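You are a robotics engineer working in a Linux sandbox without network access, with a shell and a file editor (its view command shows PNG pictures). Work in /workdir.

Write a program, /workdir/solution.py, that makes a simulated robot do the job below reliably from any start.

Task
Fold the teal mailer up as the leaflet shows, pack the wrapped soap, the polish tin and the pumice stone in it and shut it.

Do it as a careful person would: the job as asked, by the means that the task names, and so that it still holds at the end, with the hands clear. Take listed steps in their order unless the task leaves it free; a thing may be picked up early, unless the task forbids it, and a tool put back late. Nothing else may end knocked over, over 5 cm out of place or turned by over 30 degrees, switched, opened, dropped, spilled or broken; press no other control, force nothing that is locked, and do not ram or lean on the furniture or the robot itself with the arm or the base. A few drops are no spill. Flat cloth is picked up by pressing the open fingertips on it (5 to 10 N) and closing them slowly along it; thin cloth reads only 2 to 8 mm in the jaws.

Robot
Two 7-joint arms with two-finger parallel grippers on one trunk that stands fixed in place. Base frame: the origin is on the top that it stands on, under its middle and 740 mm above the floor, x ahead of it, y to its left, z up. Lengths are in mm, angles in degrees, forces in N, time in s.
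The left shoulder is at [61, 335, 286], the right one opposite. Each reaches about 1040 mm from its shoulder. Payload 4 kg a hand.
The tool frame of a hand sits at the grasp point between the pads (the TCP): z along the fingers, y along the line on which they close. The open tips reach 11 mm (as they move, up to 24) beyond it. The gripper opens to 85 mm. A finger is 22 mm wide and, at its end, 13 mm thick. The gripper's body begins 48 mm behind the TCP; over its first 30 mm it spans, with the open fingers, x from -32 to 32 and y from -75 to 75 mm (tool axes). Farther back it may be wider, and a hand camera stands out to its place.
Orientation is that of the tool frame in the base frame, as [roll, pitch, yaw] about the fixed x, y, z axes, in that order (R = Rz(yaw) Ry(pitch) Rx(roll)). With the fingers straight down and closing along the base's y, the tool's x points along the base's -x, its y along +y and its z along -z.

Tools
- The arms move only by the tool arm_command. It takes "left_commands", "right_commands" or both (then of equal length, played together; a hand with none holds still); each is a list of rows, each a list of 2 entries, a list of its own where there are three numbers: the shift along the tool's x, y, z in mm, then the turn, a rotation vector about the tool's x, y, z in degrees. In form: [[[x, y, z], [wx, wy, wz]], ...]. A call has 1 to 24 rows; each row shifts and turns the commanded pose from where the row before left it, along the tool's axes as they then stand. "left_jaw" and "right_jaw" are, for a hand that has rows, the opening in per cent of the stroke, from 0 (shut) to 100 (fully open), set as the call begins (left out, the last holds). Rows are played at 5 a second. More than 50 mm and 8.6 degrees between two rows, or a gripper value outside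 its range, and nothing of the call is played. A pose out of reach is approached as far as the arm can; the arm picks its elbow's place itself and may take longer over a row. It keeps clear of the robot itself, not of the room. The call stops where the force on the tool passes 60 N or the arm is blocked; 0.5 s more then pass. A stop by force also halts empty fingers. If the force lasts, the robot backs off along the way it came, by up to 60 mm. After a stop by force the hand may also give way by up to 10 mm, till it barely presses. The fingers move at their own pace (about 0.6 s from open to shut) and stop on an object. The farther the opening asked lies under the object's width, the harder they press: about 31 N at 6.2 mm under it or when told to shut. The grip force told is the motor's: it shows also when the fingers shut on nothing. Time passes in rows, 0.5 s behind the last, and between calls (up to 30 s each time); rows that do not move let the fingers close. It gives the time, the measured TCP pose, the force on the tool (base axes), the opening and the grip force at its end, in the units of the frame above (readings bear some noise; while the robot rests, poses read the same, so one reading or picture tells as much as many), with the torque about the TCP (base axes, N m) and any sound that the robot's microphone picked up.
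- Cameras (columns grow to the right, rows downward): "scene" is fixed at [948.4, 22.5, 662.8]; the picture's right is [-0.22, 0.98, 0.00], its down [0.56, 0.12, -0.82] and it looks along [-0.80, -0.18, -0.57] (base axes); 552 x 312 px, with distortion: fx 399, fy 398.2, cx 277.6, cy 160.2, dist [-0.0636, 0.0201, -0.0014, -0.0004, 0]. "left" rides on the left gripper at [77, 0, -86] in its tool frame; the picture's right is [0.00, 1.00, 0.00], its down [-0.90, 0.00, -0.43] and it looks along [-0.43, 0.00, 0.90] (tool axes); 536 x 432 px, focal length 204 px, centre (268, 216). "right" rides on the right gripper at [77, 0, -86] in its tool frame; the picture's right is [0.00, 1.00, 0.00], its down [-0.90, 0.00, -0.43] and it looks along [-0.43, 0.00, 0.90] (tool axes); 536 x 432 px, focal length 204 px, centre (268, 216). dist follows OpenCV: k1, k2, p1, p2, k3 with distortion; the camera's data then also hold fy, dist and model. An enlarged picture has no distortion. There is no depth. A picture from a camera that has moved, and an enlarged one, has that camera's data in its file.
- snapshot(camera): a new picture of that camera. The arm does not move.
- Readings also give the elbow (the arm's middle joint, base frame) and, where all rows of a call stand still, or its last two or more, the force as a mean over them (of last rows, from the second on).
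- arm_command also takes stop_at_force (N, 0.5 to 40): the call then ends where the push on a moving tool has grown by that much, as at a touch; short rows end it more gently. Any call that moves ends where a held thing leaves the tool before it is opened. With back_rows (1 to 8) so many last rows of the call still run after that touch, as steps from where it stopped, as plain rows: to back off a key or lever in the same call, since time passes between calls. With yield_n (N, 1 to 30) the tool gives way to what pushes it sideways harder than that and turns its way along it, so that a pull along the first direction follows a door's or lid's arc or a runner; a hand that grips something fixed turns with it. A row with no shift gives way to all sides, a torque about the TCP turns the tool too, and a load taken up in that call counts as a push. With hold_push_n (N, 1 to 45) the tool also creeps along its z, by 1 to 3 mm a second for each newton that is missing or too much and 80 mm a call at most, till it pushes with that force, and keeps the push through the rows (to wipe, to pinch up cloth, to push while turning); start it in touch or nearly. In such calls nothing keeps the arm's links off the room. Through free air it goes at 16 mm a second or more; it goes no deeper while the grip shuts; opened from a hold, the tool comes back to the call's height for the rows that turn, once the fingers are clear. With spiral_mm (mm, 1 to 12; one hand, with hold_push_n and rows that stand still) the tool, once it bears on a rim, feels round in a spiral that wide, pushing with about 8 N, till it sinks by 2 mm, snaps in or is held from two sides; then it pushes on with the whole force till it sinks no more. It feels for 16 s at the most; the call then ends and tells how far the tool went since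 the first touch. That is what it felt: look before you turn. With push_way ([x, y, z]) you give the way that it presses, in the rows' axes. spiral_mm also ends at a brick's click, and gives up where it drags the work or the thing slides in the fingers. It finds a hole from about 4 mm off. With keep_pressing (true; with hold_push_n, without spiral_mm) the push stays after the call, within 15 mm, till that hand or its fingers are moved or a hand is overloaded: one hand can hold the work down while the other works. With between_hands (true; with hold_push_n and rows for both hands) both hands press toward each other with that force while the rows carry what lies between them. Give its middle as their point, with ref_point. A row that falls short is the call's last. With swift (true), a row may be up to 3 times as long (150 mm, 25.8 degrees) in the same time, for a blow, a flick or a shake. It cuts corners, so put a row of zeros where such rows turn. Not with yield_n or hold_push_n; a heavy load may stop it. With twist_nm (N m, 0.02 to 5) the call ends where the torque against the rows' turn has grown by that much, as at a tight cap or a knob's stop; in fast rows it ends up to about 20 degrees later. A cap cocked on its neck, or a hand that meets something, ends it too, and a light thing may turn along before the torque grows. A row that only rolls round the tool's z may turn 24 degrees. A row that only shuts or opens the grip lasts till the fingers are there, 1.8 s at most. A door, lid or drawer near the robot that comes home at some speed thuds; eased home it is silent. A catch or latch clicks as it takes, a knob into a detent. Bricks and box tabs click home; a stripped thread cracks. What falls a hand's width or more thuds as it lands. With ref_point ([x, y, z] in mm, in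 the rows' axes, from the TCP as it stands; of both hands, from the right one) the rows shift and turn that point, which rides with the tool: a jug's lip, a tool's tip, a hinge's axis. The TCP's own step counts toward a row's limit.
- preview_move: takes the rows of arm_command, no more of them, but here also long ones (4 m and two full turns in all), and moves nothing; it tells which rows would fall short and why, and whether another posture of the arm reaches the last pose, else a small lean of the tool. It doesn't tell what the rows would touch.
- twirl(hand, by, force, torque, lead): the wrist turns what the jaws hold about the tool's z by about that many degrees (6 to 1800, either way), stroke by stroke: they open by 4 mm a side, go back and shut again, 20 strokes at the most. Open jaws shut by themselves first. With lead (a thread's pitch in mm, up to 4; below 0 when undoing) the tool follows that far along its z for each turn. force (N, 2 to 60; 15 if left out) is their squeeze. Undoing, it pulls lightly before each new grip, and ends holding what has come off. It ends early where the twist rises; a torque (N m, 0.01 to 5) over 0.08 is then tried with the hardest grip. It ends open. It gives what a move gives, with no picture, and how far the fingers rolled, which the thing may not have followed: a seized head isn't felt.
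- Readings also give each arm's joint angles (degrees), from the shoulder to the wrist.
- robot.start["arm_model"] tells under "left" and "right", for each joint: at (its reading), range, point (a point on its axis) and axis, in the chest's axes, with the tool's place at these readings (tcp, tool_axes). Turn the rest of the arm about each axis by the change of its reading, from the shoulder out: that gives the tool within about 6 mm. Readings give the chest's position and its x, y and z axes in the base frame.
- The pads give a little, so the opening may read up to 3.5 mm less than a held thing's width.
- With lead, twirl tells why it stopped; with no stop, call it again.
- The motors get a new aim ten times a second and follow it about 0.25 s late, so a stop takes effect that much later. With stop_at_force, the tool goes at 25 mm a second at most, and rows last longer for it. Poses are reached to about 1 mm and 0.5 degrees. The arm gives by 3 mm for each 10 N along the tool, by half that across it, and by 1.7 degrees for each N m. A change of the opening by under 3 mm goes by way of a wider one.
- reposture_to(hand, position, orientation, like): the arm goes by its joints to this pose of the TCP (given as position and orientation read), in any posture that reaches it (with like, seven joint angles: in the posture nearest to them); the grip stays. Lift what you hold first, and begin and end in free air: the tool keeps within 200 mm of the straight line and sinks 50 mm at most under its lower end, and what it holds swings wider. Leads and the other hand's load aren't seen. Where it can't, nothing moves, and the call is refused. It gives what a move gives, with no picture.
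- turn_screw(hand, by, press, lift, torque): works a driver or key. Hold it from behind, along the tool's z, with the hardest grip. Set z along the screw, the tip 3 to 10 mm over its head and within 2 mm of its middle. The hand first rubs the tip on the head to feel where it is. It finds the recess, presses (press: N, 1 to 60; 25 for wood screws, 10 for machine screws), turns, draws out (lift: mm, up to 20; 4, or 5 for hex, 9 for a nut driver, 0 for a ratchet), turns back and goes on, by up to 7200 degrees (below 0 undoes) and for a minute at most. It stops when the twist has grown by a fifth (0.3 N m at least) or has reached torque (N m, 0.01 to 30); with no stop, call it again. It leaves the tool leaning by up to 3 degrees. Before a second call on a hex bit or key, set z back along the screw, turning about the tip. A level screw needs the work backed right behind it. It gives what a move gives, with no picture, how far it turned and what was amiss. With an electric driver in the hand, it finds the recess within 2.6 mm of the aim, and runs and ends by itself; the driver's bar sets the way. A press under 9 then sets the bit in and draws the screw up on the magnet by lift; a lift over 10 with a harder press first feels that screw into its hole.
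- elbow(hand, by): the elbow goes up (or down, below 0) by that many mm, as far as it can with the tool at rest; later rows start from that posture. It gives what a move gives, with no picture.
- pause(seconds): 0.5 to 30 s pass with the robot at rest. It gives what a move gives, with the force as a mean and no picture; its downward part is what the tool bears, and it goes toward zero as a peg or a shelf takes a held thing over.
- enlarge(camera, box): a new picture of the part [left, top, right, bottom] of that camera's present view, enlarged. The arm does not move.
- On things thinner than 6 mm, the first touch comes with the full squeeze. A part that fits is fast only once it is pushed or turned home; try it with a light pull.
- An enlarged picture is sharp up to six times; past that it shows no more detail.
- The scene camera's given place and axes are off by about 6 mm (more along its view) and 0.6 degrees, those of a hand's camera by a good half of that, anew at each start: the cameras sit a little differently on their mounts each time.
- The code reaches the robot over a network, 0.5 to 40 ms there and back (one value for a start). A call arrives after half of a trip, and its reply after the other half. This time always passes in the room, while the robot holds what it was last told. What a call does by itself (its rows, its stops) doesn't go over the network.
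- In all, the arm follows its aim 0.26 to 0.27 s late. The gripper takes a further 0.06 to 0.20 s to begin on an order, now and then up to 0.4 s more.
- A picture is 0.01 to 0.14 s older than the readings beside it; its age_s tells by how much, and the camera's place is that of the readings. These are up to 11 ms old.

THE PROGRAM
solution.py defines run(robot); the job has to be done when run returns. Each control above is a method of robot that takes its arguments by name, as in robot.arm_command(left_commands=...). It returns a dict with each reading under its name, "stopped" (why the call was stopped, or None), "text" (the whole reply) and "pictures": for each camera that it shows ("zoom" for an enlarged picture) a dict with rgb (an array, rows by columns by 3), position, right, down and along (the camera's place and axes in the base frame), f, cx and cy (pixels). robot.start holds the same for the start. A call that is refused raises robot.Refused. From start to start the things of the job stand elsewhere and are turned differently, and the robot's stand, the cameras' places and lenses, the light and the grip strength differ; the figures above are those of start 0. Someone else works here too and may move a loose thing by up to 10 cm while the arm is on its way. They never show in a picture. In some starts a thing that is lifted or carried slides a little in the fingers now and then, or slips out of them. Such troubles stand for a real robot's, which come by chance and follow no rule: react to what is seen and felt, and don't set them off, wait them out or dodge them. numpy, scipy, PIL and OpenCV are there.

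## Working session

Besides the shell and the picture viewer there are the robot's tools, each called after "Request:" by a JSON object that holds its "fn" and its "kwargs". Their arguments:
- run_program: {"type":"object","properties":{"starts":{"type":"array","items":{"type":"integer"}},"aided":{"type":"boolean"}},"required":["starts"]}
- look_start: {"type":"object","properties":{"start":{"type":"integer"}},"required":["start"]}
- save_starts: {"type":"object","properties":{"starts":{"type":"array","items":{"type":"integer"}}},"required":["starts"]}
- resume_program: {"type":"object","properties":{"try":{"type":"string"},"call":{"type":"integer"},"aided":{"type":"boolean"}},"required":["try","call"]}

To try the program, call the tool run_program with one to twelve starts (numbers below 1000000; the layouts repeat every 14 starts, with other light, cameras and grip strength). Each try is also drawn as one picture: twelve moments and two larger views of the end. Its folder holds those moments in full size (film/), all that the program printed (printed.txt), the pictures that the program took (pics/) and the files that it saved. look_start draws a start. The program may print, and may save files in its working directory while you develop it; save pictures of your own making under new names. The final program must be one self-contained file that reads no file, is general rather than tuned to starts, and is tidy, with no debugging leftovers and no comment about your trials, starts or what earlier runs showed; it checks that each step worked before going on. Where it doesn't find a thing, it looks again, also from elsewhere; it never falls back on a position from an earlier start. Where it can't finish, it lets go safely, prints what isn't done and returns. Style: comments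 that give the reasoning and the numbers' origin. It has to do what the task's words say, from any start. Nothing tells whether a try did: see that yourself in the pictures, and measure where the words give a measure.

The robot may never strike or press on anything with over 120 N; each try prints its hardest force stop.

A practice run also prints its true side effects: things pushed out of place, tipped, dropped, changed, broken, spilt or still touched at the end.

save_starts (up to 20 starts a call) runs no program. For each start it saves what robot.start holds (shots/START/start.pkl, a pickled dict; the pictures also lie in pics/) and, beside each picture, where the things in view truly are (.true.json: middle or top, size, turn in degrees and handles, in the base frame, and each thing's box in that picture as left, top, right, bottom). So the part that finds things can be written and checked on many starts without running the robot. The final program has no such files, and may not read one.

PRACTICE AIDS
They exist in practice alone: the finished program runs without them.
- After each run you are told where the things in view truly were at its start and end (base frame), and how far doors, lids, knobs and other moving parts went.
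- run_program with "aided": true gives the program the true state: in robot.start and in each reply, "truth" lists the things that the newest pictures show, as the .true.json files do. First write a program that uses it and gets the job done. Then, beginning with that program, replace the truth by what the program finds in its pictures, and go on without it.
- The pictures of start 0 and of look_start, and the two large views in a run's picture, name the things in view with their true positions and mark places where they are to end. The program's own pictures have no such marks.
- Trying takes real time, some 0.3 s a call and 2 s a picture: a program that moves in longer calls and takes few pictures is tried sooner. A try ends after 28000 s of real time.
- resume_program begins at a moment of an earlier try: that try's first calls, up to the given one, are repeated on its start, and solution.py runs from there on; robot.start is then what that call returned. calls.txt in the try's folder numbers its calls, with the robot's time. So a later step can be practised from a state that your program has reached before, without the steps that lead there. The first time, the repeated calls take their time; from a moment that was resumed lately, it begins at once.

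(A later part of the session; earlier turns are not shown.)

```bash
cd /workdir; cat s/geo.py s/rig.py
```

```text
"""Folds the teal mailer, packs the soap, the polish tin and the pumice stone, and shuts it.

The mailer's frame has its origin under the middle of the floor panel, u along the floor's length and
v toward the lid. Lengths are in mm, angles in degrees, forces in N.

A crease springs back: it rests at about 0.6 of the angle that it was held at. So every flap is folded
far beyond its place. One hand does that while the other holds the card. The hands are bulky and the
arms stand close to the work, so before each step a planner chooses where the mailer is to lie, which
hand works and how both are turned. The cameras then fit a model of the card to its teal outline.
"""
import contextlib
import functools
import itertools
from types import SimpleNamespace

import cv2
import numpy as np
from scipy import ndimage
from scipy.spatial import cKDTree
from scipy.spatial.transform import Rotation

U, V, Z = np.eye(3)
HANDS = ("left", "right")


class Failed(Exception):
    """A step did not work."""


def sn(a):
    return np.sin(np.radians(a))


def cs(a):
    return np.cos(np.radians(a))


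def size(v):
    return np.linalg.norm(v, axis=-1)


def unit(v):
    return np.asarray(v, float) / size(v)[..., None]


def bearing(v):
    return np.degrees(np.arctan2(v[1], v[0]))


def heading(deg):
    return np.array([cs(deg), sn(deg), 0])


def rot(axis, deg):
    x, y, z = unit(axis)
    k = np.array([[0, -z, y], [z, 0, -x], [-y, x, 0]])
    return np.eye(3) + sn(deg) * k + (1 - cs(deg)) * k @ k


def wrap(deg):
    return (deg + 180) % 360 - 180


def ramp(values, zero, one):
    return np.clip((values - zero) / (one - zero), 0, 1)


def other(hand):
    return HANDS[hand == "left"]


def shifted(pose, by):
    return pose[0] + by, pose[1]


def lifted(points, z):
    points = np.asarray(points, float)
    return np.concatenate([points, np.full(points.shape[:-1] + (1,), z)], -1)


def thinned(points, step):
    return points[np.unique((points / step).round(), axis=0, return_index=True)[1]]


def table(*columns):
    """All combinations, one in each row."""
    return np.array(list(itertools.product(*columns)), float).reshape(-1, len(columns))


class Frame:
    """A place and a turn on the bench."""

    def __init__(self, x, y, yaw):
        self.c, self.yaw, self.R, self.row = np.array([x, y, 0.0]), yaw, rot(Z, yaw), np.array([[x, y, yaw]], float)

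    def out(self, p):
        return np.asarray(p, float) @ self.R.T + self.c

    def inv(self, p):
        return (np.asarray(p, float) - self.c) @ self.R

    def pose(self, pose):
        return self.out(pose[0]), self.R @ pose[1]

    def local(self, pose):
        return self.inv(pose[0]), self.R.T @ pose[1]

    def toward(self, goal):
        """Places on the straight way to another frame."""
        way = goal.row - self.row
        way[0, 2] = wrap(way[0, 2])
        return self.row + np.linspace(0, 1, 2 + int(self.off(goal.row)[0] / 20))[:, None] * way

    def off(self, places):
        """About how far a corner of the box is from where it would be at these places."""
        return size(places[:, :2] - self.c[:2]) + 2 * abs(wrap(places[:, 2] - self.yaw))


def spins(places):
    """Many frames at once are `places`: rows of x, y and yaw."""
    c, s = cs(places[:, 2]), sn(places[:, 2])
    return np.stack([c, -s, 0 * c, s, c, 0 * c, 0 * c, 0 * c, 0 * c + 1], 1).reshape(-1, 3, 3)


def spread(places, points):
    return points @ spins(places).transpose(0, 2, 1) + lifted(places[:, None, :2], 0)


# --------------------------------------------------------------- the mailer
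def mirrored(half):
    return half + [(-u, v) for u, v in half[::-1]]


# The blank, measured in pictures; the card is 3 mm thick. name: (parent, point on the crease, axis, outline)
# The floor's own angle tips it up about the back crease. Each end strip is outer wall, top and inner wall.
PANELS = {
    "floor": (None, (0, 56.5), -U, mirrored([(103.5, -56.5), (103.5, 56.5)])),
    "front": ("floor", (0, -56.5), -U, mirrored([(11, -116.5), (100, -116.5), (100, -56.5)])),
    "back": ("floor", (0, 56.5), U, mirrored([(100, 56.5), (100, 117.5)])),
    "lid": ("back", (0, 117.5), U, mirrored([(92, 117.5), (92, 226.5)])),
    "tuck": ("lid", (0, 226.5), U, mirrored([(87, 226.5), (87, 268), (83, 277), (75, 280.5)])),
}
EAR = [(100, 59.5), (151, 59.5), (151, 98.5), (126, 113), (100, 114)]
for side in (1, -1):
    for flap, carrier, crease, outline in (
        ("front ear", "front", 100, [(u, -v) for u, v in EAR]),
        ("back ear", "back", 100, EAR),
        ("outer", "floor", 103.5, [(103.5, -57), (164, -57), (164, 57), (103.5, 57)]),
        ("top", ("outer", side), 164, [(164, -54), (170.5, -53), (170.5, 53), (164, 54)]),
        ("inner", ("top", side), 170.5, [(170.5, -53), (229, -50), (229, 50), (170.5, 53)]),
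        ("wing", "lid", 92, [(92, 120), (108, 124), (126, 141), (143, 166), (143, 201), (92, 219)]),
    ):
        PANELS[flap, side] = (carrier, (side * crease, 0), -side * V, [(side * u, v) for u, v in outline])


def along_outline(corners, step):
    corners = np.asarray(corners, float)
    return np.vstack([np.linspace(a, b, max(1, int(size(b - a) / step)), endpoint=False)
                      for a, b in zip(corners, np.roll(corners, -1, 0))])


def depth_in(corners, points):
    polygon = np.asarray(corners, np.float32)
    return np.array([cv2.pointPolygonTest(polygon, (float(u), float(v)), True) for u, v in points])


def face_of(corners, step=14):
    spans = [np.arange(a + step / 2, b, step) for a, b in zip(np.min(corners, 0), np.max(corners, 0))]
    inside = table(*spans)
    return lifted(np.vstack([along_outline(corners, step / 2), inside[depth_in(corners, inside) > 0]]), 1.5)


def rim_of(corners):
    points = along_outline(corners, 6)
    ahead = np.roll(points, -1, 0) - points
    return np.stack([lifted(points + ahead / 2, 0), lifted(points + ahead / 2, 3), lifted(points + ahead, 0)], 1)


FACES = {name: face_of(panel[3]) for name, panel in PANELS.items()}
RIMS = {name: rim_of(panel[3]) for name, panel in PANELS.items()}
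CORNERS = {name: np.vstack([lifted(panel[3], 0), lifted(panel[3], 3)]) for name, panel in PANELS.items()}


def placed(folds):
    """For each panel, the (R, t) that carries it from the flat blank to where the fold angles put it."""
    moves = {None: (np.eye(3), folds.get("slide", 0) * V)}
    for name, (parent, pivot, axis, _) in PANELS.items():
        R, t = moves[parent]
        pivot = np.array([*pivot, 1.5])
        Q = R @ rot(axis, folds[name]) if folds.get(name) else R
        moves[name] = Q, R @ pivot + t - Q @ pivot
    return {name: moves[name] for name in PANELS}


def folded(points, folds):
    return [points[name] @ R.T + t for name, (R, t) in placed(folds).items()]


def card(folds):
    return np.vstack(folded(FACES, folds))


# -------------------------------------------------------------- the gripper
def tip_z(width):
    """How far the tips reach beyond the TCP: they swing on 57 mm links."""
    return np.sqrt(57.15 ** 2 - (width / 2 - 5.5) ** 2) - 32.9


def tool(camera, forward=0, side=0):
    """Fingers down, camera toward that azimuth; then the wrist leans to -v and to +u."""
    x = heading(camera)
    return rot(U, forward) @ rot(V, side) @ np.column_stack([x, np.cross(-Z, x), -Z])


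def tips_at(point, R, width):
    """The pose that puts the middle between the fingertips on a point."""
    return np.asarray(point, float) - R[:, 2] * tip_z(width), R


def pad_at(point, R, width, toward):
    """The pose that puts the tip of one pad, the one on the side `toward`, on a point."""
    return tips_at(np.asarray(point, float) - R[:, 1] * np.sign(R[:, 1] @ toward) * width / 2, R, width)


FINGERS = 8  # so many of the hull's boxes are the fingers


def hull(width):
    """The hand as boxes (x0, x1, y0, y1, z0, z1) in the tool frame, measured in pictures of it."""
    h, t = width / 2, tip_z(width)
    half = [(-11, 11, h, h + 6, t - 37, t), (-11, 11, h, h + 15, t - 44, t - 7),
            (-11, 11, h, h + 21, t - 44, t - 20), (-11, 11, h, h + 27, t - 44, t - 33),
            (-11, 11, h + 10, h + 31, t - 57, t - 44), (-15, 15, 0.6 * h + 2, h + 13, -48, t - 44),
            (-19, 19, 0, 0.6 * h + 20, -70, -48), (-16, 16, 57, 75, -92, -35), (-14, 14, 30, 60, -92, -78)]
    boxes = [b for x0, x1, y0, y1, z0, z1 in half for b in ((x0, x1, y0, y1, z0, z1), (x0, x1, -y1, -y0, z0, z1))]
    return np.array(boxes + [(-30, 30, -30, 30, -75, -48), (-38, 38, -38, 38, -150, -75), (-58, -38, -14, 14, -115, -75),
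                             (38, 91, -13, 13, -108, -72), (38, 85, -43, 43, -165, -130), (-44, 44, -44, 44, -340, -150)], float)


# The edges of one finger, from the tip of its pad's face; it lies toward +y, and its back slopes by 22 degrees.
FINGER = np.array([(x, y, -z) for x in (-11, -4, 4, 11) for z in np.arange(0, 52, 3.5)
                   for y in (0, np.interp(z, (0, 7, 51), (6.5, 13, 31)))])
SHUT = np.vstack([FINGER, FINGER * (1, -1, 1)])


def touching(name, folds, at, R, shape):
    """Where a shape that is turned by R just touches a panel's outer face, opposite the blank's point `at`."""
    Q, t = placed(folds)[name]
    local = shape @ R.T @ Q
    depth = depth_in(PANELS[name][3], local[:, :2] + at)
    return Q @ (*at, -local[depth >= min(-1, depth.max()), 2].max()) + t


def gap(pose, boxes, points):
    """Least distance from points to the boxes of a hand; below 0 inside."""
    p = (points - pose[0]) @ pose[1]
    p = p[(abs(p[:, :2]).max(1) < 125) & (p[:, 2] < 70)]
    d = np.maximum(boxes[:, None, 0::2] - p, p - boxes[:, None, 1::2])
    return (size(np.maximum(d, 0)) + np.minimum(d.max(2), 0)).min(initial=30)


def points_on(boxes, shares=(0, 1)):
    return boxes[:, None, 0::2] + table(shares, shares, shares) * (boxes[:, None, 1::2] - boxes[:, None, 0::2])


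@functools.cache
def skin_at(width):
    return thinned(np.vstack([*points_on(hull(width)[:-6]), *points_on(hull(width)[-6:], (0, 0.5, 1))]), 5)


def skin(pose, width):
    """Points all over a hand."""
    return skin_at(round(width)) @ pose[1].T + pose[0]


# ----------------------------------------------------------------- the arms
UPPER_ARM, FOREARM, WRIST = 421, 314, 310  # shoulder to elbow to wrist to TCP, from the arm model
MAST_PLATE = np.array([(-30, 75, -30, 30, 50, 95)])  # a camera mast has its foot at the origin; this juts out of it


def from_mast(points):
    """The level distance from the mast's middle, which leans back. Nothing may get behind it."""
    return np.hypot(np.maximum(0, points[..., 0] + 20 + 0.13 * points[..., 2]), points[..., 1])


def joints(shoulder, p, R):
    """Elbow and wrist for tool poses, with the elbow at its highest."""
    wrist = p - WRIST * R[..., 2]
    span, ahead = size(wrist - shoulder)[..., None], unit(wrist - shoulder)
    along = np.minimum(UPPER_ARM, (UPPER_ARM ** 2 - FOREARM ** 2 + span ** 2) / (2 * span))
    up = np.sqrt(np.maximum(0, UPPER_ARM ** 2 - along ** 2))
    return shoulder + along * ahead + up * unit(Z - ahead * ahead[..., 2:]), wrist


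def links(shoulder, p, R):
    """Points along the middle of the arm, from the shoulder to the gripper's body."""
    chain = np.broadcast_arrays(shoulder, *joints(shoulder, p, R), p - 150 * R[..., 2])
    return np.concatenate([np.linspace(a, b, n, axis=-2) for a, b, n in zip(chain, chain[1:], (9, 8, 4))], -2)


def slack(shoulder, p, R):
    """How far poses are from the arm's limits, in mm or half degrees; below 0 out of reach.

    The elbow's stop keeps the wrist 245 mm from the shoulder, the wrist bends by 117 degrees, and
    the last joint has its stop where the camera points to the inside of that bend."""
    elbow, wrist = joints(shoulder, p, R)
    span, fore = size(wrist - shoulder), unit(wrist - elbow)
    bend = np.degrees(np.arccos(np.clip((fore * R[..., 2]).sum(-1), -1, 1)))
    inside = 0.15 * (shoulder - wrist) * (1, 1, 0) / span[..., None] - fore
    roll = abs(np.degrees(np.arctan2((inside * R[..., 1]).sum(-1), (inside * R[..., 0]).sum(-1))))
    return np.minimum(np.minimum(span - 258, 722 - span), np.minimum(2 * (110 - bend), roll - 15))


def tube(a, b, radius):
    across = np.linalg.svd([b - a])[2][1:]
    return (np.linspace(a, b, 12)[:, None] + radius * np.array([heading(t)[:2] for t in range(0, 360, 30)]) @ across).reshape(-1, 3)


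def between(start, path, mm, deg):
    """Poses along a path, no more than so many mm and degrees apart."""
    (p, R), out = start, []
    for q, Q in path:
        turn = Rotation.from_matrix(R.T @ Q).as_rotvec()
        n = max(1, int(np.ceil(max(size(q - p) / mm, np.degrees(size(turn)) / deg) - 1e-6)))
        shares = np.arange(1, n + 1)[:, None] / n
        out += zip(p + (q - p) * shares, R @ Rotation.from_rotvec(turn * shares).as_matrix())
        p, R = q, Q
    return out


def as_rows(start, poses):
    return [[(R.T @ (q - p)).tolist(), Rotation.from_matrix(R.T @ Q).as_rotvec(degrees=True).tolist()]
            for (p, R), (q, Q) in zip([start] + poses, poses)]


class Rig:
    """The robot, driven by poses in the base frame. `aim` is the pose that each hand was last told, `loaded` the hand with one of the goods."""

    def __init__(self, robot):
        self.robot, self.now, self.heard, self.loaded = robot, robot.start, "", None
        self.chest = np.array(robot.start["chest axes"], float), np.array(robot.start["chest position"], float)
        self.shoulder = {}
        for hand in HANDS:
            points = self.chain(hand)[0]
            self.shoulder[hand] = np.array([*points[0, :2], points[1, 2]])
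        self.aim = {hand: self.pose(hand) for hand in HANDS}

    def pose(self, hand):
        turn = Rotation.from_euler("xyz", self.now[hand + "_orientation"], degrees=True)
        return np.array(self.now[hand + "_position"], float), turn.as_matrix()

    def force(self, hand):
        return np.array(self.now[hand + "_ft_force"], float)

    def width(self, hand):
        return float(np.clip(self.now[hand + "_width"], 0, 85))

    def chain(self, hand):
        """Where the joints are now, and their axes."""
        model = self.robot.start["arm_model"][hand]
        R, t, points, axes = self.chest[0].T, self.chest[1], [], []
        for point, axis, turn in zip(model["point"], model["axis"], np.subtract(self.now[hand + "_joint angles"], model["at"])):
            points.append(R @ point + t)
            axes.append(R @ axis)
            R = R @ rot(axis, turn)
            t = points[-1] - R @ point
        return np.array(points), np.array(axes)

    def parts(self, camera):
        """The robot as that camera may see it: convex clouds of points."""
        parts = [tube(Z * 0, Z * 55, 52), tube(np.array([-25, 0, 55]), np.array([-115, 0, 700]), 30), *points_on(MAST_PLATE)]
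        for hand in HANDS:
            (p, R), boxes, points = self.pose(hand), hull(self.width(hand)), self.chain(hand)[0]
            spine = [self.shoulder[hand] * (1, 1, 0), self.shoulder[hand], points[3], points[5], p - 150 * R[:, 2]]
            parts += [tube(a, b, 52) for a, b in zip(spine, spine[1:3 if hand == camera else 5])]
            parts += list(points_on(boxes[:-5 if hand == camera else -1]) @ R.T + p)
        return parts

    def call(self, name, **arguments):
        try:
            self.now = {**self.now, **getattr(self.robot, name)(**arguments)}
        except self.robot.Refused as refusal:
            raise Failed(f"the robot refused: {refusal}") from refusal
        self.heard += self.now["text"]
        return self.now

    def move(self, paths, mm=45, deg=8, jaws=None, **options):
        """Follows a path with one hand or both; `jaws` are openings in mm. False if it ended at an awaited touch."""
        poses = {hand: between(self.aim[hand], path, mm, deg) for hand, path in paths.items()}
        count = max(map(len, poses.values()))
        poses = {hand: p + p[-1:] * (count - len(p)) for hand, p in poses.items()}
        jaws = {hand + "_jaw": float(np.clip(width / 0.85, 0, 100)) for hand, width in (jaws or {}).items()}
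        for first in range(0, count, 24):
            part = {hand: p[first:first + 24] for hand, p in poses.items()}
            rows = {hand + "_commands": as_rows(self.aim[hand], p) for hand, p in part.items()}
            stopped = self.call("arm_command", **rows, **jaws, **options)["stopped"]
            self.aim.update({hand: p[-1] for hand, p in part.items()})
            if stopped or "out of reach" in self.now["text"]:
                idle = {hand: [self.aim[hand]] for hand in HANDS if hand not in paths}
                self.aim = {hand: self.pose(hand) for hand in HANDS}  # a stop also ends the other hand's push
                if stopped and "held thing" in stopped and self.loaded not in paths:
                    # Spread fingers that come off the card read like a grip that lets go. Grips on card are checked by their width.
                    row = min(count - 1, first + int(stopped.split("row ")[1].split()[0]) - 1)
                    if idle:
                        self.move(idle, 5)
                    return self.move({hand: p[row:] for hand, p in poses.items()}, mm, deg, **options)
                if stopped and "held thing" not in stopped and "stop_at_force" in options:
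                    return False
                raise Failed(stopped or "a pose was out of reach")
            jaws = {}
        return True

    def shift(self, hand, by, **options):
        return self.move({hand: [shifted(self.aim[hand], by)]}, **options)

    def jaws(self, hand, width, rows=3):
        self.move({hand: [self.aim[hand]] * rows}, jaws={hand: width})

    def bear(self, hand, force):
        """Lowers or lifts a hand till it bears down with that force; the arm gives 0.3 mm a newton. Gives the way that it took."""
        way = 0 * Z
        for _ in range(8):
            missing = force - self.force(hand)[2]
            if abs(missing) < 3:
                return way
            step = -Z * np.clip(missing, -30, 30) * 0.28
            self.shift(hand, step)
            way = way + step
        if force > 5 and self.force(hand)[2] < force / 2:
            raise Failed("there is nothing to bear on")
        return way

    def reaches(self, hand, path):
        """Asks the robot whether its arm can follow a path from where it is."""
        poses = between(self.aim[hand], path, 1000, 100)
        poses = [poses[i] for i in np.unique(np.linspace(0, len(poses) - 1, 24).round().astype(int))]
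        try:
            return "fall short" not in self.robot.preview_move(**{hand + "_commands": as_rows(self.aim[hand], poses)})["text"]
        except self.robot.Refused:
            return False

    def settle(self, hand):
        """In free air: takes out what a stop has left between the aim and the real pose."""
        goal = self.aim[hand]
        for _ in range(3):
            p, R = self.pose(hand)
            if size(p - goal[0]) < 2.2 and Rotation.from_matrix(R.T @ goal[1]).magnitude() < np.radians(1.1):
                return
            if size(self.force(hand)) > 12:
                break
            self.aim[hand] = p, R
            self.move({hand: [goal]})
        raise Failed("the arm was held up on its way")

    def unwind(self):
        """Turns the hands till their last joints are in the middle of their range."""
        paths = {}
        for hand, (p, R) in self.aim.items():
            needed = -self.now[hand + "_joint angles"][6] * np.sign(self.chain(hand)[1][6, 2])
            turn = needed + wrap(bearing(p - self.shoulder[hand]) - bearing(R[:, 0]) - needed)
            paths[hand] = [(p, rot(Z, turn * i / 4) @ R) for i in range(1, 5)]
        self.move(paths)
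        for hand in HANDS:
            self.straighten(hand)

    def straighten(self, hand):
        """Long moves twist the upper arm and let the elbow sink. Lifts it; in the open, also undoes a half turn of the upper arm."""
        if abs(self.now[hand + "_joint angles"][2]) > 12:
            self.call("elbow", hand=hand, by=300)
        turn, bend, twist, elbow, _, *wrist = self.now[hand + "_joint angles"]
        if abs(twist) > 50 and self.aim[hand][0][2] > 200:
            with contextlib.suppress(Failed):
                self.call("reposture_to", hand=hand, position=self.now[hand + "_position"], orientation=self.now[hand + "_orientation"],
                          like=[wrap(turn - twist), abs(bend), 0, elbow, 0, *wrist])
            self.aim[hand] = self.pose(hand)
```

```bash
cd /workdir; cat s/plan.py s/watch.py
```

```text
# ----------------------------------------------------------------- planning
# What hands and card keep clear of: its height, how much it leans away, the least margin, the margin beyond that which
# costs nothing, and the cost of coming closer than the least. The neighbours' boards are low, but rods up to 150 mm
# stand on them. Goods that are in the way can be set aside.
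OBSTACLES = {
    "feet": (350, 0, 8, 25, np.inf), "mast": (900, 0, 8, 25, np.inf), "mast's foot": (95, 0, 5, 20, np.inf),
    "leaflets": (900, 0.4, 5, 20, np.inf), "boards": (35, 0, 3, 15, np.inf), "rods": (165, 0, 0, 25, 1.5),
    **{name: (18, 0, 3, 12, 1.2) for name in THINGS},
}
TOP, LEAN, LEAST, AMPLE, PRICE = np.array(list(OBSTACLES.values()), np.float32).T
LOAD = np.array([(-50, 50, -30, 30, -5, 45)])  # any of the goods in the jaws, as a box in the tool frame


def shortfall(margin, ample):
    """The cost of a margin: none if it is ample, 1 at 0, endless below."""
    return np.where(margin < 0, np.inf, np.maximum(0, 1 - margin / ample) ** 2)


def crowding(margins):
    return np.where(margins < 0, PRICE, np.minimum(PRICE / 2, 1) * np.maximum(0, 1 - margins / AMPLE) ** 2).sum(-1)


def lowest(points):
    """All obstacles stand on the bench, so that only the lowest point over each spot counts."""
    return thinned(points[np.argsort(points[:, 2])], (10, 10, 1e4))


def stacked(poses):
    return np.array([p for p, _ in poses]), np.array([R for _, R in poses])


def arm_gap(a, b):
    """The distance between the middles of two arms, less their 50 mm radius. The grippers are left to hand_gap."""
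    apart = size(a[..., :, None, :] - b[..., None, :, :])
    apart[..., -3:, -3:] = np.inf
    return apart.min((-1, -2)) - 100


def hand_gap(a, a_width, b, b_width):
    if size((a[0] - 80 * a[1][:, 2]) - (b[0] - 80 * b[1][:, 2])) > 290:
        return 30
    return min(gap(a, hull(a_width), skin(b, b_width)), gap(b, hull(b_width), skin(a, a_width)))


class Option:
    """One way for a hand to do a step. Each frame is a pose on the work, the opening, and the folds that it makes.

    The first frame is in free air. `grip` names the hold that the option takes, if any."""

    def __init__(self, frames, cost=0, choice=None, grip=None):
        self.frames, self.cost, self.choice, self.grip = frames, np.full(2, 1.0) * cost, choice, grip
        self.p, self.R = stacked([frame[0] for frame in frames])

    def cloud(self):
        return lowest(np.vstack([skin(pose, width) for pose, width, _ in self.frames]))

    def at(self, places):
        return spread(places, self.p), spins(places)[:, None] @ self.R

    def poses(self, frame):
        return [frame.pose(pose) for pose, _, _ in self.frames]


def options(frames, cost, grip=lambda c: None, **choices):
    """An option for each combination of the choices; its frames, cost and grip are functions of the combination."""
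    combinations = [SimpleNamespace(**dict(zip(choices, values))) for values in itertools.product(*choices.values())]
    return [Option(frames(c), cost(c), c, grip(c)) for c in combinations]


class Space:
    """What stands where, and which places, poses and paths have room."""

    def __init__(self, rig):
        self.rig, self.M, self.folds, self.things = rig, None, {}, {}
        self.grips, self.tried = dict.fromkeys(HANDS), []
        self.normal, self.edge, self.bare = U, np.inf, None
        self.beside = np.full(BENCH.shape + (len(OBSTACLES),), 999, np.float32)
        plate = np.maximum(MAST_PLATE[0, 0:4:2] - BENCH.xy, BENCH.xy - MAST_PLATE[0, 1:4:2]).max(-1)
        self.mark("feet", np.min([size(BENCH.xy - s[:2]) for s in rig.shoulder.values()], 0) - 50)
        self.mark("mast", from_mast(lifted(BENCH.xy, 50)) - 22)
        self.mark("mast's foot", np.minimum(size(BENCH.xy) - 52, plate))
        # Until the bench has been looked at, the hands stay high and ahead.
        self.mark("leaflets", BENCH.xy[..., 0] - 170)
        self.mark("rods", -1)

    def mark(self, name, distance):
        self.beside[..., list(OBSTACLES).index(name)] = distance

    def note(self, name, frame):
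        """Notes where one of the goods lies; None while it is held or packed."""
        self.things[name] = frame
        self.mark(name, footprint(name, frame.inv(lifted(BENCH.xy, 0))) if frame else 999)

    def depth(self, points):
        """How far in from the bench's edge."""
        return self.edge - points[..., :2] @ self.normal[:2]

    def margins(self, points):
        z = np.float32(points[..., 2:])
        return np.maximum(BENCH.read(self.beside, points) + z * LEAN, z - TOP).min(-2, initial=999) - LEAST

    def card_margins(self, places, points):
        flat, raised = (self.margins(spread(places, lowest(points[(points[:, 2] < 6) == low]))) for low in (True, False))
        flat[:, :3] = np.maximum(flat[:, :3], AMPLE[:3] / 2)  # flat card slides under the robot's feet
        return np.minimum(flat, raised)

    def arm(self, hand, p, R):
        return links(self.rig.shoulder[hand], p, R)

    def arm_margins(self, hand, p, R):
        """From the arm's limits, and between its links and the mast."""
        return np.stack([slack(self.rig.shoulder[hand], p, R), from_mast(self.arm(hand, p, R)).min(-1) - 78], -1)

    def rate(self, option, places):
        """What an option costs each hand at each place, from the arm's limits and from what stands around."""
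        p, R = option.at(places)
        costs = np.array([shortfall(self.arm_margins(hand, p, R).min(1), 30).sum(1) for hand in HANDS])
        some = np.isfinite(costs).any(0)
        costs[:, some] += crowding(self.margins(spread(places[some], option.cloud)))
        return costs + option.cost[:, None]

    def regrasp(self, option):
        return np.array([0.25 * bool(option.grip and option.grip != self.grips[hand]) for hand in HANDS])[:, None]

    def places(self):
        """Where the mailer may be brought, cheapest first, with the cost of that. The flat blank can't be turned."""
        if self.folds.get("front", 0) < 45:
            places = self.M.row + table(range(-150, 151, 15), range(-150, 151, 15), [0])
            costs = 0.8 + self.M.off(places) / 200
        else:
            depth, along, turn = table(range(20, 220, 13), range(-480, 481, 24), range(-60, 61, 15)).T
            centres = np.outer(self.edge - depth, self.normal) + np.outer(along, np.cross(Z, self.normal))
            places = np.column_stack([centres[:, :2], bearing(self.normal) + 90 + turn])
            costs = 0.35 + self.M.off(places) / 700
        return places[np.argsort(costs)], np.sort(costs)

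    def choose(self, works, holds, give=5, overhang=0, shared=None, spacing=np.inf, reluctance=0):
        """The cheapest place of the mailer, hand, working option and holding option.

        The hand's body may push flaps aside by `give` mm, and the floor may jut over the bench's edge by `overhang`.
        The hold lasts for the first `shared` frames; the hands should be within `spacing` of each other in u."""
        rest = card(self.folds)
        moved = [state[size(state - rest) > 4] for state in (card({**self.folds, **folds}) for _, _, folds in works[0].frames)]
        moving, held = thinned(np.vstack(moved), 6), thinned(np.vstack([rest, *moved[:shared]]), 6)

        @functools.cache
        def fitting(option):
            """What it costs on the card itself."""
            if option in works:
                gaps = [gap(pose, hull(width)[FINGERS:], card({**self.folds, **folds})) + give for pose, width, folds in option.frames]
                return shortfall(min(gaps) - 1.5, 5 + give) + 0.5 * self.tried.count(option.choice)
            return shortfall(gap(option.frames[-1][0], hull(option.frames[-1][1])[FINGERS:], held) - 1.5, 5)

        @functools.cache
        def together(work, hold):
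            least = 30
            for pose, width, _ in sorted(work.frames[:shared], key=lambda frame: size(frame[0][0] - hold.p[-1]))[:5]:
                least = min(least, hand_gap(pose, width, *hold.frames[-1][:2])) if least > 6 else least
            return shortfall(least - 6, 20) + ((work.p[0, 0] - hold.p[-1, 0]) / spacing) ** 2

        def rated(group, places, limit):
            costs = np.full((len(group), 2, len(places)), np.inf)
            for i, option in enumerate(group):
                if option.cost.min() < limit:
                    costs[i] = self.rate(option, places) + self.regrasp(option)
                    costs[i] += fitting(option) if costs[i].min() < limit else np.inf
            return costs

        best = SimpleNamespace(cost=np.inf)
        cheapest = sum(min(option.cost.min() for option in group) for group in (works, holds) if group)
        places, moves = self.places()
        batches = [(self.M.row, np.zeros(1))] + [(places[i:i + 400], moves[i:i + 400] + reluctance) for i in range(0, len(places), 400)]
        for places, base in batches:
            if base[0] + cheapest > best.cost - 0.15:
                break
            stays, support = base[0] == 0, self.depth(spread(places, CORNERS["floor"])).min(1) + overhang - 8
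            base = base + shortfall(support, 14) + crowding(self.card_margins(places, moving if stays else np.vstack([rest, moving])))
            places, base = (values[base + cheapest < best.cost] for values in (places, base))
            if not len(places):
                continue
            limit = best.cost - base.min()
            work_costs = rated(works, places, limit) + base
            hold_costs = rated(holds, places, best.cost - work_costs.min())[:, ::-1] if holds and work_costs.min() < best.cost else 0 * base[None, None]
            bounds = work_costs.min(0) + hold_costs.min(0)
            for h, i in zip(*np.unravel_index(np.argsort(bounds, None)[:40], bounds.shape)):
                if bounds[h, i] >= best.cost:
                    break
                hand, place = HANDS[h], self.M if stays else Frame(*places[i])
                if not holds:
                    best = SimpleNamespace(cost=bounds[h, i], place=place, hand=hand, work=works[work_costs[:, h, i].argmin()], hold=None)
                    break
                costs = work_costs[:, h, i, None] + hold_costs[:, h, i]
                for w, k in zip(*np.unravel_index(np.argsort(costs, None)[:300], costs.shape)):
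                    if costs[w, k] >= best.cost:
                        break
                    cost = costs[w, k] + together(works[w], holds[k])
                    if cost < best.cost:
                        mine, theirs = self.arm(hand, *works[w].at(place.row)), self.arm(other(hand), *holds[k].at(place.row))
                        crossed = (theirs[0, -1, -1, 1] - mine[0, :shared, -1, 1]) * (1, -1)[h]
                        cost += shortfall(arm_gap(mine[0, :shared], theirs[0, -1]).min() - 10, 50) + max(0, crossed.max()) / 70
                    if cost < best.cost:
                        best = SimpleNamespace(cost=cost, place=place, hand=hand, work=works[w], hold=holds[k])
        if best.cost == np.inf:
            raise Failed("there is no room for it")
        best.moving = moving
        return best

    def free(self, hand, path, width, care):
        """Whether a hand gets along a path with that share of its margins. Near the ends it may be as close to things as it is there."""
        rig, partner = self.rig, other(hand)
        poses = [rig.aim[hand]] + between(rig.aim[hand], path, 30, 10)
        p, R = stacked(poses)
        boxes = np.vstack([hull(width), LOAD]) if rig.loaded == hand else hull(width)
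        points = np.vstack([skin_at(round(width)), *points_on(boxes[-1:])])

        def kept(margins, ample):
            margins = np.reshape(margins, (len(p), -1))
            near = [margins[end] - 2 + np.maximum(0, size(p - p[end]) - 100)[:, None] / 4 for end in (0, -1)]
            return (margins >= np.minimum(ample * care, np.minimum(*near))).all()

        if not (kept(self.arm_margins(hand, p, R), 5) and kept(self.margins(points @ R.transpose(0, 2, 1) + p[:, None]), 12)
                and kept(arm_gap(self.arm(hand, p, R), self.arm(partner, *rig.aim[partner])), 15)
                and (rig.loaded != hand or kept(self.depth(p), 25))):
            return False
        cardboard = self.M.out(card(self.folds)) if self.M else np.zeros((0, 3))
        return kept([(gap(pose, boxes, cardboard), hand_gap(pose, width, rig.aim[partner], rig.width(partner))) for pose in poses], 15)

    def ways(self, hand, goal):
        """Paths to a pose: draw back, swing round the shoulder at some height, come in."""
        foot = self.rig.shoulder[hand] * (1, 1, 0)

        def raised(pose, height, backward):
            way = -pose[1][:, 2] if backward else Z
            return shifted(pose, way * max(0, height - pose[0][2]) / way[2])

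        def polar(pose):
            p, R = pose
            around, camera = bearing(p - foot), bearing(R[:, 0] - R[:, 2] * R[2, 0] / (R[2, 2] - 1))
            lean = Rotation.from_matrix(R @ tool(camera).T).as_rotvec()
            return np.array([around, size((p - foot)[:2]), p[2], wrap(camera - around), *lean])

        yield [goal]
        for bulge, height, back, into in itertools.product((0, 80, -70, 170), (130, 190, 250, 320), (1, 0), (1, 0)):
            a, b = raised(self.rig.aim[hand], height, back), raised(goal, height, into)
            if not bulge:
                yield [a, b, goal]
            swing = []
            for share in (0.2, 0.4, 0.6, 0.8):
                around, far, z, turn, *lean = polar(a) + share * (polar(b) - polar(a))
                swing.append((foot + heading(around) * (far + bulge * sn(180 * share)) + Z * z,
                              Rotation.from_rotvec(lean).as_matrix() @ tool(around + turn)))
            yield [a, *swing, b, goal]

    def travel(self, hand, poses, width=None):
        """Takes a hand through free air to the first of some poses, in a posture from which it can follow the rest."""
        rig, jaws = self.rig, None if width is None else {hand: width}
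        paths = (path for care in (1, 0.3) for path in self.ways(hand, poses[0]) if self.free(hand, path, rig.width(hand) if width is None else width, care))
        path = next((path for path in itertools.islice(paths, 4) if rig.reaches(hand, path[:-1] or path)), [])
        if path[:-1]:
            rig.move({hand: path[:-1]}, jaws=jaws)
            rig.straighten(hand)
        if not (path and rig.reaches(hand, poses)):
            raise Failed(f"the {hand} hand finds no way")
        rig.move({hand: poses[:1]}, jaws=jaws)
        rig.settle(hand)
        rig.straighten(hand)

    def go_to_best(self, hand, places, height, costs):
        """Takes a hand, upright and at that height, to the cheapest of some places that it finds a way to."""
        upright = Option([((Z * height, tool(0)), 85, {})])
        costs = costs + self.rate(upright, places)[HANDS.index(hand)]
        for _ in range(4):
            i = costs.argmin()
            if costs[i] == np.inf:
                break
            try:
                return self.travel(hand, upright.poses(Frame(*places[i])))
            except Failed:
                costs[Frame(*places[i]).off(places) < 90] = np.inf
        raise Failed(f"the {hand} hand finds no free place")

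    def make_way(self, hand, poses, room=190):
        """Parks a hand, unless it is clear of the poses that the other one is about to take."""
        rig, partner = self.rig, other(hand)
        p, R = stacked([rig.aim[partner]] + between(rig.aim[partner], poses, 60, 30))
        theirs = cKDTree(np.vstack([p, *self.arm(partner, p, R)]))

        def distance(p, R):
            return theirs.query(np.concatenate([p[:, None], self.arm(hand, p, R)[:, 4:]], 1))[0].min(1)

        if distance(*stacked([rig.aim[hand]]))[0] > room and rig.aim[hand][0][2] > 100:
            return
        around, far, turn = table(range(-75, 76, 15), (370, 440, 510), (-60, 0, 60)).T
        places = np.column_stack([rig.shoulder[hand][:2] + np.column_stack([far * cs(around), far * sn(around)]), around + turn])
        p = lifted(places[:, :2], 270)
        costs = 6 * np.maximum(0, 1 - distance(p, spins(places) @ tool(0)) / (room + 70))
        costs += (size(p - rig.aim[hand][0]) + abs(wrap(places[:, 2] - bearing(rig.aim[hand][1][:, 0])))) / 900
        if self.M:  # out of the scene camera's way
            sight = cKDTree(np.linspace(self.M.c, rig.robot.start["pictures"]["scene"]["position"], 30))
            costs += 0.6 * np.maximum(0, 1 - sight.query(p + 80 * Z)[0] / 220)
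        self.go_to_best(hand, places, 270, costs)


# ------------------------------------------------------------------ looking
class Watch(Space):
    """Keeps what is known of the mailer and the goods up to date."""

    def __init__(self, rig):
        super().__init__(rig)
        self.mounts, self.tints, self.views = {camera: np.zeros(6) for camera in (*HANDS, "scene")}, {}, []
        self.scene, self.near, self.locked = self.view("scene", rig.robot.start["pictures"]["scene"]), None, set()

    def view(self, camera, picture):
        return View(camera, picture, self.mounts[camera], self.rig.parts(camera))

    def snap(self, camera):
        return self.view(camera, self.rig.robot.snapshot(camera=camera)["pictures"][camera])

    def zoom(self, point, mm):
        """The scene camera's picture of so many mm round a point."""
        shape = np.array(self.scene.teal.shape[::-1])
        half = np.minimum(shape / 2, shape / shape[1] * mm * self.scene.f[0] / max(1, self.scene.depth(point)))
        middle = np.clip(self.scene.project(point), half, shape - half)
        box = np.concatenate([middle - half, middle + half]).astype(int).tolist()
        return self.view("scene", self.rig.robot.enlarge(camera="scene", box=box)["pictures"]["zoom"])

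    def peer(self, hand, target, turn, height):
        """A picture of a point, from as near as the hand gets to that side of it (0 is the far one)."""
        azimuth = bearing(target - self.rig.shoulder[hand]) + turn
        ideal = Frame(*(target + heading(azimuth) * (height - 130) / 2)[:2], azimuth)
        places = ideal.row + table(range(-300, 301, 30), range(-300, 301, 30), (-20, 0, 20))
        costs = ideal.off(places) / 200
        best = Frame(*places[(costs + self.rate(Option([((Z * height, tool(0)), 85, {})]), places)[HANDS.index(hand)]).argmin()])
        self.make_way(other(hand), [best.pose((Z * height, tool(0)))])
        self.go_to_best(hand, places, height, costs)
        return self.snap(hand)

    def round_trip(self, target, height):
        """Pictures of a point from three sides by each hand, and from the scene camera."""
        views = []
        for hand, turn in itertools.product(HANDS, (80, 0, -80)):
            with contextlib.suppress(Failed):
                views.append(self.peer(hand, target, turn * (1 if hand == "left" else -1), height + abs(turn) * 0.7))
        return views + [self.snap("scene")]

    def survey(self):
        """Finds the blank, calibrates the cameras on it, and charts the bench and the goods."""
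        def most_teal():
            teal = ndimage.uniform_filter(blend(self.views, [view.teal for view in self.views], BENCH, 0)[0], 260 // BENCH.step)
            teal[BENCH.xy[..., 0] < 60] = 0  # the leaflet, which is teal too, stands behind the mast
            return lifted(BENCH.xy.reshape(-1, 2)[teal.argmax()] if teal.max() > 0.1 else (300, 0), 0)

        self.views += [self.snap(camera) for camera in self.mounts]
        self.rig.unwind()
        self.views += self.round_trip(most_teal(), 205)
        # The cameras' tolerances are the robot's data: along the view they are worse.
        mounts = [(mount, np.array([6, 6, 10, 0.6, 0.6, 0.6]) * (1 if camera == "scene" else 0.6)) for camera, mount in self.mounts.items()]
        M, _, share = fit(self.views[-7:], search(self.views[-7:], most_teal(), {}, 130, range(0, 360, 10))[0], {}, 12, mounts=mounts)
        if share < 0.7:
            self.views = []
            raise Failed("the flat blank was not found")
        self.M = M
        self.tints = {camera: bench_tint([view for view in self.views if view.camera == camera], M) for camera in self.mounts}
        self.normal, self.edge, self.bare, taken = bench_layout(self.views, self.tints, M)
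        # The goods lie within reach of the blank. The leaflets stand in a row, 482 mm from the edge.
        self.near = (size(BENCH.xy - M.c[:2]) < 560) & (self.depth(BENCH.xy) > 15) & (self.depth(BENCH.xy) < 465)
        for name in THINGS:
            self.note(name, find(self.views, self.tints, name, BENCH, allowed=self.near)[0])
            its = footprint(name, self.things[name].inv(lifted(BENCH.xy, 0))) < 24
            taken, self.bare = taken & ~its, self.bare | its
        # A neighbour's board reaches to the back of the bench, also where the arms hide it.
        along = ((BENCH.xy @ np.cross(Z, self.normal)[:2] + 1200) / 6).astype(int)
        taken = ndimage.binary_opening(taken) & (self.depth(BENCH.xy) < 450)
        taken |= (np.bincount(along.ravel(), taken.ravel()) > 20)[along] & (self.depth(BENCH.xy) > 0)
        for name in ("boards", "rods"):
            self.mark(name, ndimage.distance_transform_edt(~taken) * BENCH.step - 2)
        self.mark("leaflets", 482 - self.depth(BENCH.xy))
        self.bare &= ~taken

    def look(self, *hands, states=({},)):
        """Fits the mailer to new pictures. `states` are the folds that it may have by now, the expected ones first."""
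        self.views = [self.snap(hand) for hand in hands] + [self.zoom(self.M.out((0, 40, 30)), 250)]
        expected = {**self.folds, **states[0]}

        def fitted(M, doubt):
            folds = likeliest(self.views, M, expected, states)
            return fit(self.views, M, folds, doubt, {name: 4 for name in folds if name not in self.locked})

        M, folds, share = fitted(self.M, 4)
        if share < 0.65:  # it may have been moved, by up to 100 mm
            guess = search(self.views, self.M.c, expected, 132, self.M.yaw + np.arange(-40, 41, 8))[0]
            M, folds, share = max((M, folds, share), fitted(guess, 8), key=lambda result: result[2])
        self.share = share
        if share < 0.5:
            raise Failed("the mailer is not to be made out")
        self.M, self.folds = M, folds

    def reassess(self):
        """After a failure the mailer may lie elsewhere, and any flap may stand at any angle. Looks from all round."""
        views, folds, angles = self.round_trip(self.M.out((0, 40, 0)), 260), self.folds, range(-35, 106, 7)
        changes = [[{"back": a, "lid": b} for a in angles[5:] for b in angles], [{"front": a} for a in angles[5:]], [{"tuck": a} for a in angles]]
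        for s in (1, -1):
            changes.append([{("outer", s): a, ("top", s): b, ("inner", s): b} for a in angles[5:-2] for b in angles[5:-2:2]])
            changes += [[{(flap, s): a} for a in angles] for flap in ("wing", "back ear", "front ear")]
        guess = search(views, self.M.c, folds, 132, self.M.yaw + np.arange(-40, 41, 8))[0]
        M = min((fit(views, frame, folds, 8)[0] for frame in (self.M, guess)), key=lambda frame: mismatch(views, frame, folds))
        for count in (2, len(changes)):  # the large panels first
            for states in changes[:count]:
                if not self.locked & set(states[0]):
                    folds = likeliest(views, M, folds, [{}, *states], 1)
            M, folds, share = fit(views, M, folds, 6, {name: 5 for name in folds if name not in self.locked})
        self.share = share
        if share > 0.4:
            self.views, self.M, self.folds = views, M, folds
```

```bash
cd /workdir; cat s/handle.py
```

```text
# ---------------------------------------------------------- holding and moving
def moved(frame, by):
    return shifted(frame[0], np.asarray(by, float)), *frame[1:]


def presses(**choices):
    """Holds with the shut fingers standing on flat card."""
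    def frames(c):
        R = tool(c.camera, c.forward, c.side)
        on = tips_at((c.u, c.v, 3 - (SHUT @ R.T)[:, 2].min()), R, 0), 0, {}
        return [moved(on, 25 * Z), on]
    return options(frames, lambda c: (abs(c.forward) + abs(c.side)) / 100, lambda c: c, thickness=[0], **choices)


def astride(c):
    """The frames that take a standing wall between the fingers, 35 mm deep."""
    R = tool(c.camera, c.forward, c.side)
    on = tips_at((c.u, c.v, 26 + 11 * abs(R[2, 0])), R, c.thickness)
    return [(shifted(on, -55 * R[:, 2]), 60, {}), (on, 60, {}), (on, c.thickness, {})]


def pinches(sides=(), frames=astride):
    """Holds on the front wall, and on the finished side walls."""
    def some(**choices):
        return options(frames, lambda c: (abs(c.forward) + abs(c.side)) / 100, lambda c: c, **choices)
    return (some(u=(-70, -35, 35, 70), v=[-56.5], camera=(0, 180), forward=[0], side=(0, -15, 15, -30, 30), thickness=[3])
            + some(u=[s * 100.3 for s in sides], v=(0, -20), camera=[-90], forward=(0, 15, 30), side=[0], thickness=[10]))


PITCHES = (0, -15, 15, -30, 30, -42, 42)  # how the hand may lean along a thing that it takes


def grasp(pitch, width, z=7):
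    """In a thing's own frame: the fingers across it, their tips at that height once they are shut on it."""
    R = tool(0, 0, pitch)
    return tips_at((0, 0, 9), R, width)[0] + R[:, 2] * (9 - z - 11 * abs(R[2, 0])) / -R[2, 2], R


class Handler(Watch):
    """Takes holds, and moves the mailer and the goods about."""

    def __init__(self, rig):
        super().__init__(rig)
        self.load, self.attempted, self.packed = None, None, set()

    def follow(self, hand, frames, mm, deg=3, **how):
        return self.rig.move({hand: [self.M.pose(frame[0]) for frame in frames]}, mm, deg, **how)

    def sides(self):
        return [s for s in (1, -1) if ("inner", s) in self.locked]

    def let_go(self, *hands):
        for hand in hands:
            grip, self.grips[hand] = self.grips[hand], None
            if grip and grip.thickness:
                self.rig.bear(hand, 0)
                self.rig.jaws(hand, 44, 2)
                self.rig.shift(hand, -60 * self.rig.aim[hand][1][:, 2], mm=20)
                if "front" not in self.locked:
                    self.folds["front"] = 82
            elif grip:
                self.rig.shift(hand, 45 * Z, mm=15)

    def approach(self, hand, poses, width=None):
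        """Takes a hand to the first of some poses, with the other one out of their way unless it holds the mailer."""
        if self.grips[other(hand)]:
            return self.travel(hand, poses, width)
        self.make_way(other(hand), poses)
        try:
            self.travel(hand, poses, width)
        except Failed:
            self.make_way(other(hand), poses, room=330)
            self.travel(hand, poses, width)

    def hover(self, hand, option):
        """Brings a hand to an option's first frame and looks from there. False if the mailer is not where it was."""
        before = self.M
        self.approach(hand, option.poses(before), option.frames[0][1])
        self.look(hand)
        return before.off(self.M.row)[0] < 14

    def take(self, hand, option):
        """Takes an option's hold, unless the hand has it."""
        rig, grip = self.rig, option.grip
        if self.grips[hand] != grip:
            self.let_go(hand)
            if not self.hover(hand, option):
                return False
            self.grips[hand] = grip
            self.follow(hand, option.frames[:2], 15 if grip.thickness else 6)
            if grip.thickness:
                rig.jaws(hand, 0, 4)
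                self.folds["front"] = 90
        if grip.thickness and not 0.45 * grip.thickness < rig.width(hand) < grip.thickness + 2.5:
            raise Failed("the wall is not between the fingers")
        return True

    def route(self, goal, wish):
        """The first leg of the best way for the mailer to a place: cost, places, hand and hold. Another hand may do the second."""
        rest, flat = card(self.folds), self.folds.get("front", 0) < 45
        holds = presses(u=(-60, 0, 60), v=[0], camera=(0, -90, 180, 90), forward=(0, 25), side=(-25, 0, 25)) if flat else pinches(self.sides())
        holds = [o for o in holds if gap(o.frames[-1][0], hull(60)[FINGERS:], rest) > 3]

        def hindrance(places):
            margins = self.card_margins(places, rest)
            return np.where((margins < np.minimum(0, margins[0] - 2)).any(0), PRICE, 0).sum()

        def leg(start, end):
            places = start.toward(end)
            costs = np.array([self.rate(o, places).max(1) + (start is self.M) * self.regrasp(o)[:, 0]
                              - 0.25 * np.array([end is goal and wish == (hand, o.grip) for hand in HANDS]) for o in holds])
            k, h = np.unravel_index(costs.argmin(), costs.shape)
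            return SimpleNamespace(cost=costs[k, h] + hindrance(places), places=places, hand=HANDS[h], hold=holds[k])

        best = leg(self.M, goal)
        if best.cost > 1.2:
            places = self.places()[0]
            places = places[np.minimum(self.M.off(places), goal.off(places)) > 45]
            stops = (Frame(*row) for row in places[np.argsort(self.M.off(places) + goal.off(places))][:1500:3])
            stops = (stop for stop in stops if hindrance(self.M.toward(stop)) + hindrance(stop.toward(goal)) < best.cost - 0.5)
            for stop in itertools.islice(stops, 25):
                first = leg(self.M, stop)
                first.cost += 0.5 + leg(stop, goal).cost if first.cost < best.cost else 0
                best = min(best, first, key=lambda way: way.cost)
        if best.cost == np.inf:
            raise Failed("the mailer can't be brought to its place")
        return best

    def bring(self, leg):
        rig, hand, goal = self.rig, leg.hand, Frame(*leg.places[-1])
        self.let_go(other(hand))
        if not self.take(hand, leg.hold):
            return
        if leg.hold.grip.thickness:
            rig.bear(hand, 0)
            held = self.M.local(rig.aim[hand])
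            path = [shifted(Frame(*row).pose(held), 3 * Z) for row in self.M.toward(goal)] + [goal.pose(held)]
        else:  # Flat card follows the fingers that press on it by a good half of their way.
            rig.bear(hand, 30)
            path = [shifted(rig.aim[hand], (goal.c - self.M.c) * 1.7)]
        self.make_way(other(hand), path)
        rig.move({hand: path}, 14, 3)
        self.M = goal
        if not leg.hold.grip.thickness:
            self.let_go(hand)
        self.look(hand)

    def hold(self, hand, option, force):
        """Takes a hold and bears down on it. False if the mailer is not where it was."""
        taken = self.take(hand, option)
        if taken:
            self.rig.bear(hand, force)
        return taken

    def prepare(self, works, holds=(), force=15, **how):
        """Plans a step, clears its place, brings the mailer there and holds it. Gives the working hand, which is ready, and its choice."""
        for turn in range(12):
            plan = self.choose(works, holds, reluctance=0.1 * turn, **how)
            hand, holder = plan.hand, other(plan.hand)
            used = [spread(plan.place.row, points)[0] for points in (plan.moving, plan.work.cloud, *([plan.hold.cloud] if holds else []))]
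            leg = None if plan.place is self.M else self.route(plan.place, (hand, plan.work.grip) if plan.work.grip else (holder, holds and plan.hold.grip))
            if leg:
                used += list(spread(np.vstack([leg.places[1:], plan.place.row]), lowest(card(self.folds))))
            margins = dict(zip(OBSTACLES, self.margins(np.vstack(used))))
            blocking = min(THINGS, key=margins.get)
            if margins[blocking] < -2:
                self.set_aside(blocking, np.vstack(used))
            elif leg:
                self.bring(leg)
            else:
                self.attempted = plan.work.choice
                self.let_go(*[h for h, option in ((hand, plan.work), (holder, plan.hold)) if not option or option.grip != self.grips[h]])
                if not holds:
                    return hand, plan.work.choice
                if (self.hold(hand, plan.work, 0) and self.hold(holder, plan.hold, force) if plan.work.grip
                        else self.hold(holder, plan.hold, force) and self.hover(hand, plan.work)):
                    return hand, plan.work.choice
        raise Failed("the mailer does not come to rest at a good place")

    # ---- the goods
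    def picks(self, name, pitch):
        """The way to take a thing with the hand at that pitch, and the turns of its frame that look the same."""
        length, width, _ = THINGS[name]
        on = grasp(pitch, width), width + 22, {}
        return Option([moved(on, 95 * Z), on], abs(pitch) / 70), table([0], [0], range(0, 360, 180 if length > width else 30))

    def best_picks(self, name):
        """For each pitch, the cost for each hand and the frame that goes with it."""
        frame, cardboard, found = self.things[name], self.M.out(card(self.folds)), {}
        self.note(name, None)
        for pitch in PITCHES:
            option, turns = self.picks(name, pitch)
            places = frame.row + turns
            costs = self.rate(option, places) + [shortfall(gap(option.poses(Frame(*row))[1], hull(option.frames[1][1])[FINGERS:], cardboard) - 2, 15)
                                                 for row in places]
            found[pitch] = costs.min(1), [Frame(*row) for row in places[costs.argmin(1)]]
        self.note(name, frame)
        return found

    def spot(self, name, views, centre, far):
        """Looks for a thing within `far` mm of a point."""
        frame, score = find(views, self.tints, name, Chart(centre, far + 64, 4), allowed=self.near & (size(BENCH.xy - centre[:2]) < far))
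        if score > 0.35:
            self.note(name, frame)
        return score > 0.35

    def pick(self, name, hand, pitch):
        """Takes up a thing. False if it has been moved so far that this has to be planned anew."""
        rig, (length, width, _), option = self.rig, THINGS[name], self.picks(name, pitch)[0]
        aimed = self.best_picks(name)[pitch][1][HANDS.index(hand)]
        self.let_go(*HANDS)
        self.approach(hand, option.poses(aimed), width + 22)
        for height, far in ((35, 140), (0, 30)):
            if not self.spot(name, [self.snap(hand)], aimed.c, far):
                self.seek(name)
                return False
            seen = self.things[name]
            seen = Frame(*seen.c[:2], aimed.yaw + (length > width) * wrap(2 * (seen.yaw - aimed.yaw)) / 2)
            if aimed.off(seen.row)[0] > 40:
                return False
            aimed, pose = seen, option.poses(seen)[1]
            rig.move({hand: [shifted(pose, Z * max(height, 22))]}, 20)
        if not rig.move({hand: [pose]}, 5, stop_at_force=10):
            raise Failed(f"the fingers came down on something at the {name}")
        rig.jaws(hand, 0, 4)
        self.note(name, None)
        rig.loaded, self.load = hand, (name, aimed, option)
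        rig.shift(hand, 40 * Z, mm=12)
        self.check_load(name)
        return True

    def carries(self, name):
        return -7 < self.rig.width(self.rig.loaded) - THINGS[name][1] < 5

    def check_load(self, name):
        if not self.carries(name):
            raise Failed(f"the {name} is not between the fingers")

    def unload(self):
        """After a failure: puts a held thing back where it was taken. One that has slipped out is looked for under the hand."""
        rig, hand, (name, frame, option) = self.rig, self.rig.loaded, self.load
        try:
            self.check_load(name)
            self.put(name, hand, option, frame)
        except Failed:
            if self.carries(name):
                raise
            rig.loaded = None
            self.note(name, Frame(*rig.aim[hand][0][:2], frame.yaw))
            self.seek(name)

    def put(self, name, hand, option, frame):
        poses = option.poses(frame)
        self.approach(hand, poses)
        self.set_down(name, hand, poses[1])
        self.note(name, frame)
        self.rig.move({hand: poses[:1]}, 20)

    def set_down(self, name, hand, pose):
        """Lowers a held thing till it touches or is at its pose, and opens the fingers."""
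        rig = self.rig
        rig.move({hand: [shifted(pose, 14 * Z)]}, 15)
        self.check_load(name)
        rig.move({hand: [pose]}, 4, stop_at_force=6)
        rig.jaws(hand, THINGS[name][1] + 8)
        rig.loaded = None

    def seek(self, name):
        """Looks for a thing from all round its last place."""
        centre = self.things[name].c
        if not self.spot(name, self.round_trip(centre, 260), centre, 400):
            raise Failed(f"the {name} is not to be found")

    def set_aside(self, name, used):
        """Moves a thing to a free spot from which an upright hand can take it, away from the points that are `used`."""
        for _ in range(3):
            picks, frame, (length, width, _) = self.best_picks(name), self.things[name], THINGS[name]
            cardboard = self.M.out(lowest(card(self.folds)))
            used = np.vstack([used, cardboard])
            roomy = ndimage.distance_transform_edt(self.bare & self.near) * BENCH.step > length / 2 + 4
            spots = BENCH.xy[::6, ::6][roomy[::6, ::6]]
            places = (np.column_stack([spots, 0 * spots[:, 0]])[:, None] + table([0], [0], range(0, 360, 45))).reshape(-1, 3)
            self.note(name, None)
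            outline = lifted(along_outline(table((-0.5, 0.5), (-0.5, 0.5))[[0, 1, 3, 2]] * (length, width + 50), 15), 5)
            away = cKDTree(used[:, :2]).query(spread(places, outline)[..., :2])[0].min(1)
            margins = self.margins(spread(places, outline))
            base = shortfall(away - 15, 130) + shortfall(margins[:, -len(THINGS):].min(1), 30) + crowding(margins) + frame.off(places * (1, 1, 0)) / 2000
            places, base = places[base < 3], base[base < 3]
            base += self.rate(self.picks(name, 0)[0], places).min(0)
            costs = np.array([self.rate(self.picks(name, pitch)[0], places) + picks[pitch][0][:, None] + base for pitch in PITCHES])
            self.note(name, frame)
            if costs.min(initial=np.inf) == np.inf:
                break
            k, h, i = np.unravel_index(costs.argmin(), costs.shape)
            if self.pick(name, HANDS[h], PITCHES[k]):
                return self.put(name, HANDS[h], self.picks(name, PITCHES[k])[0], Frame(*places[i]))
        raise Failed(f"the {name} can't be set aside")
```

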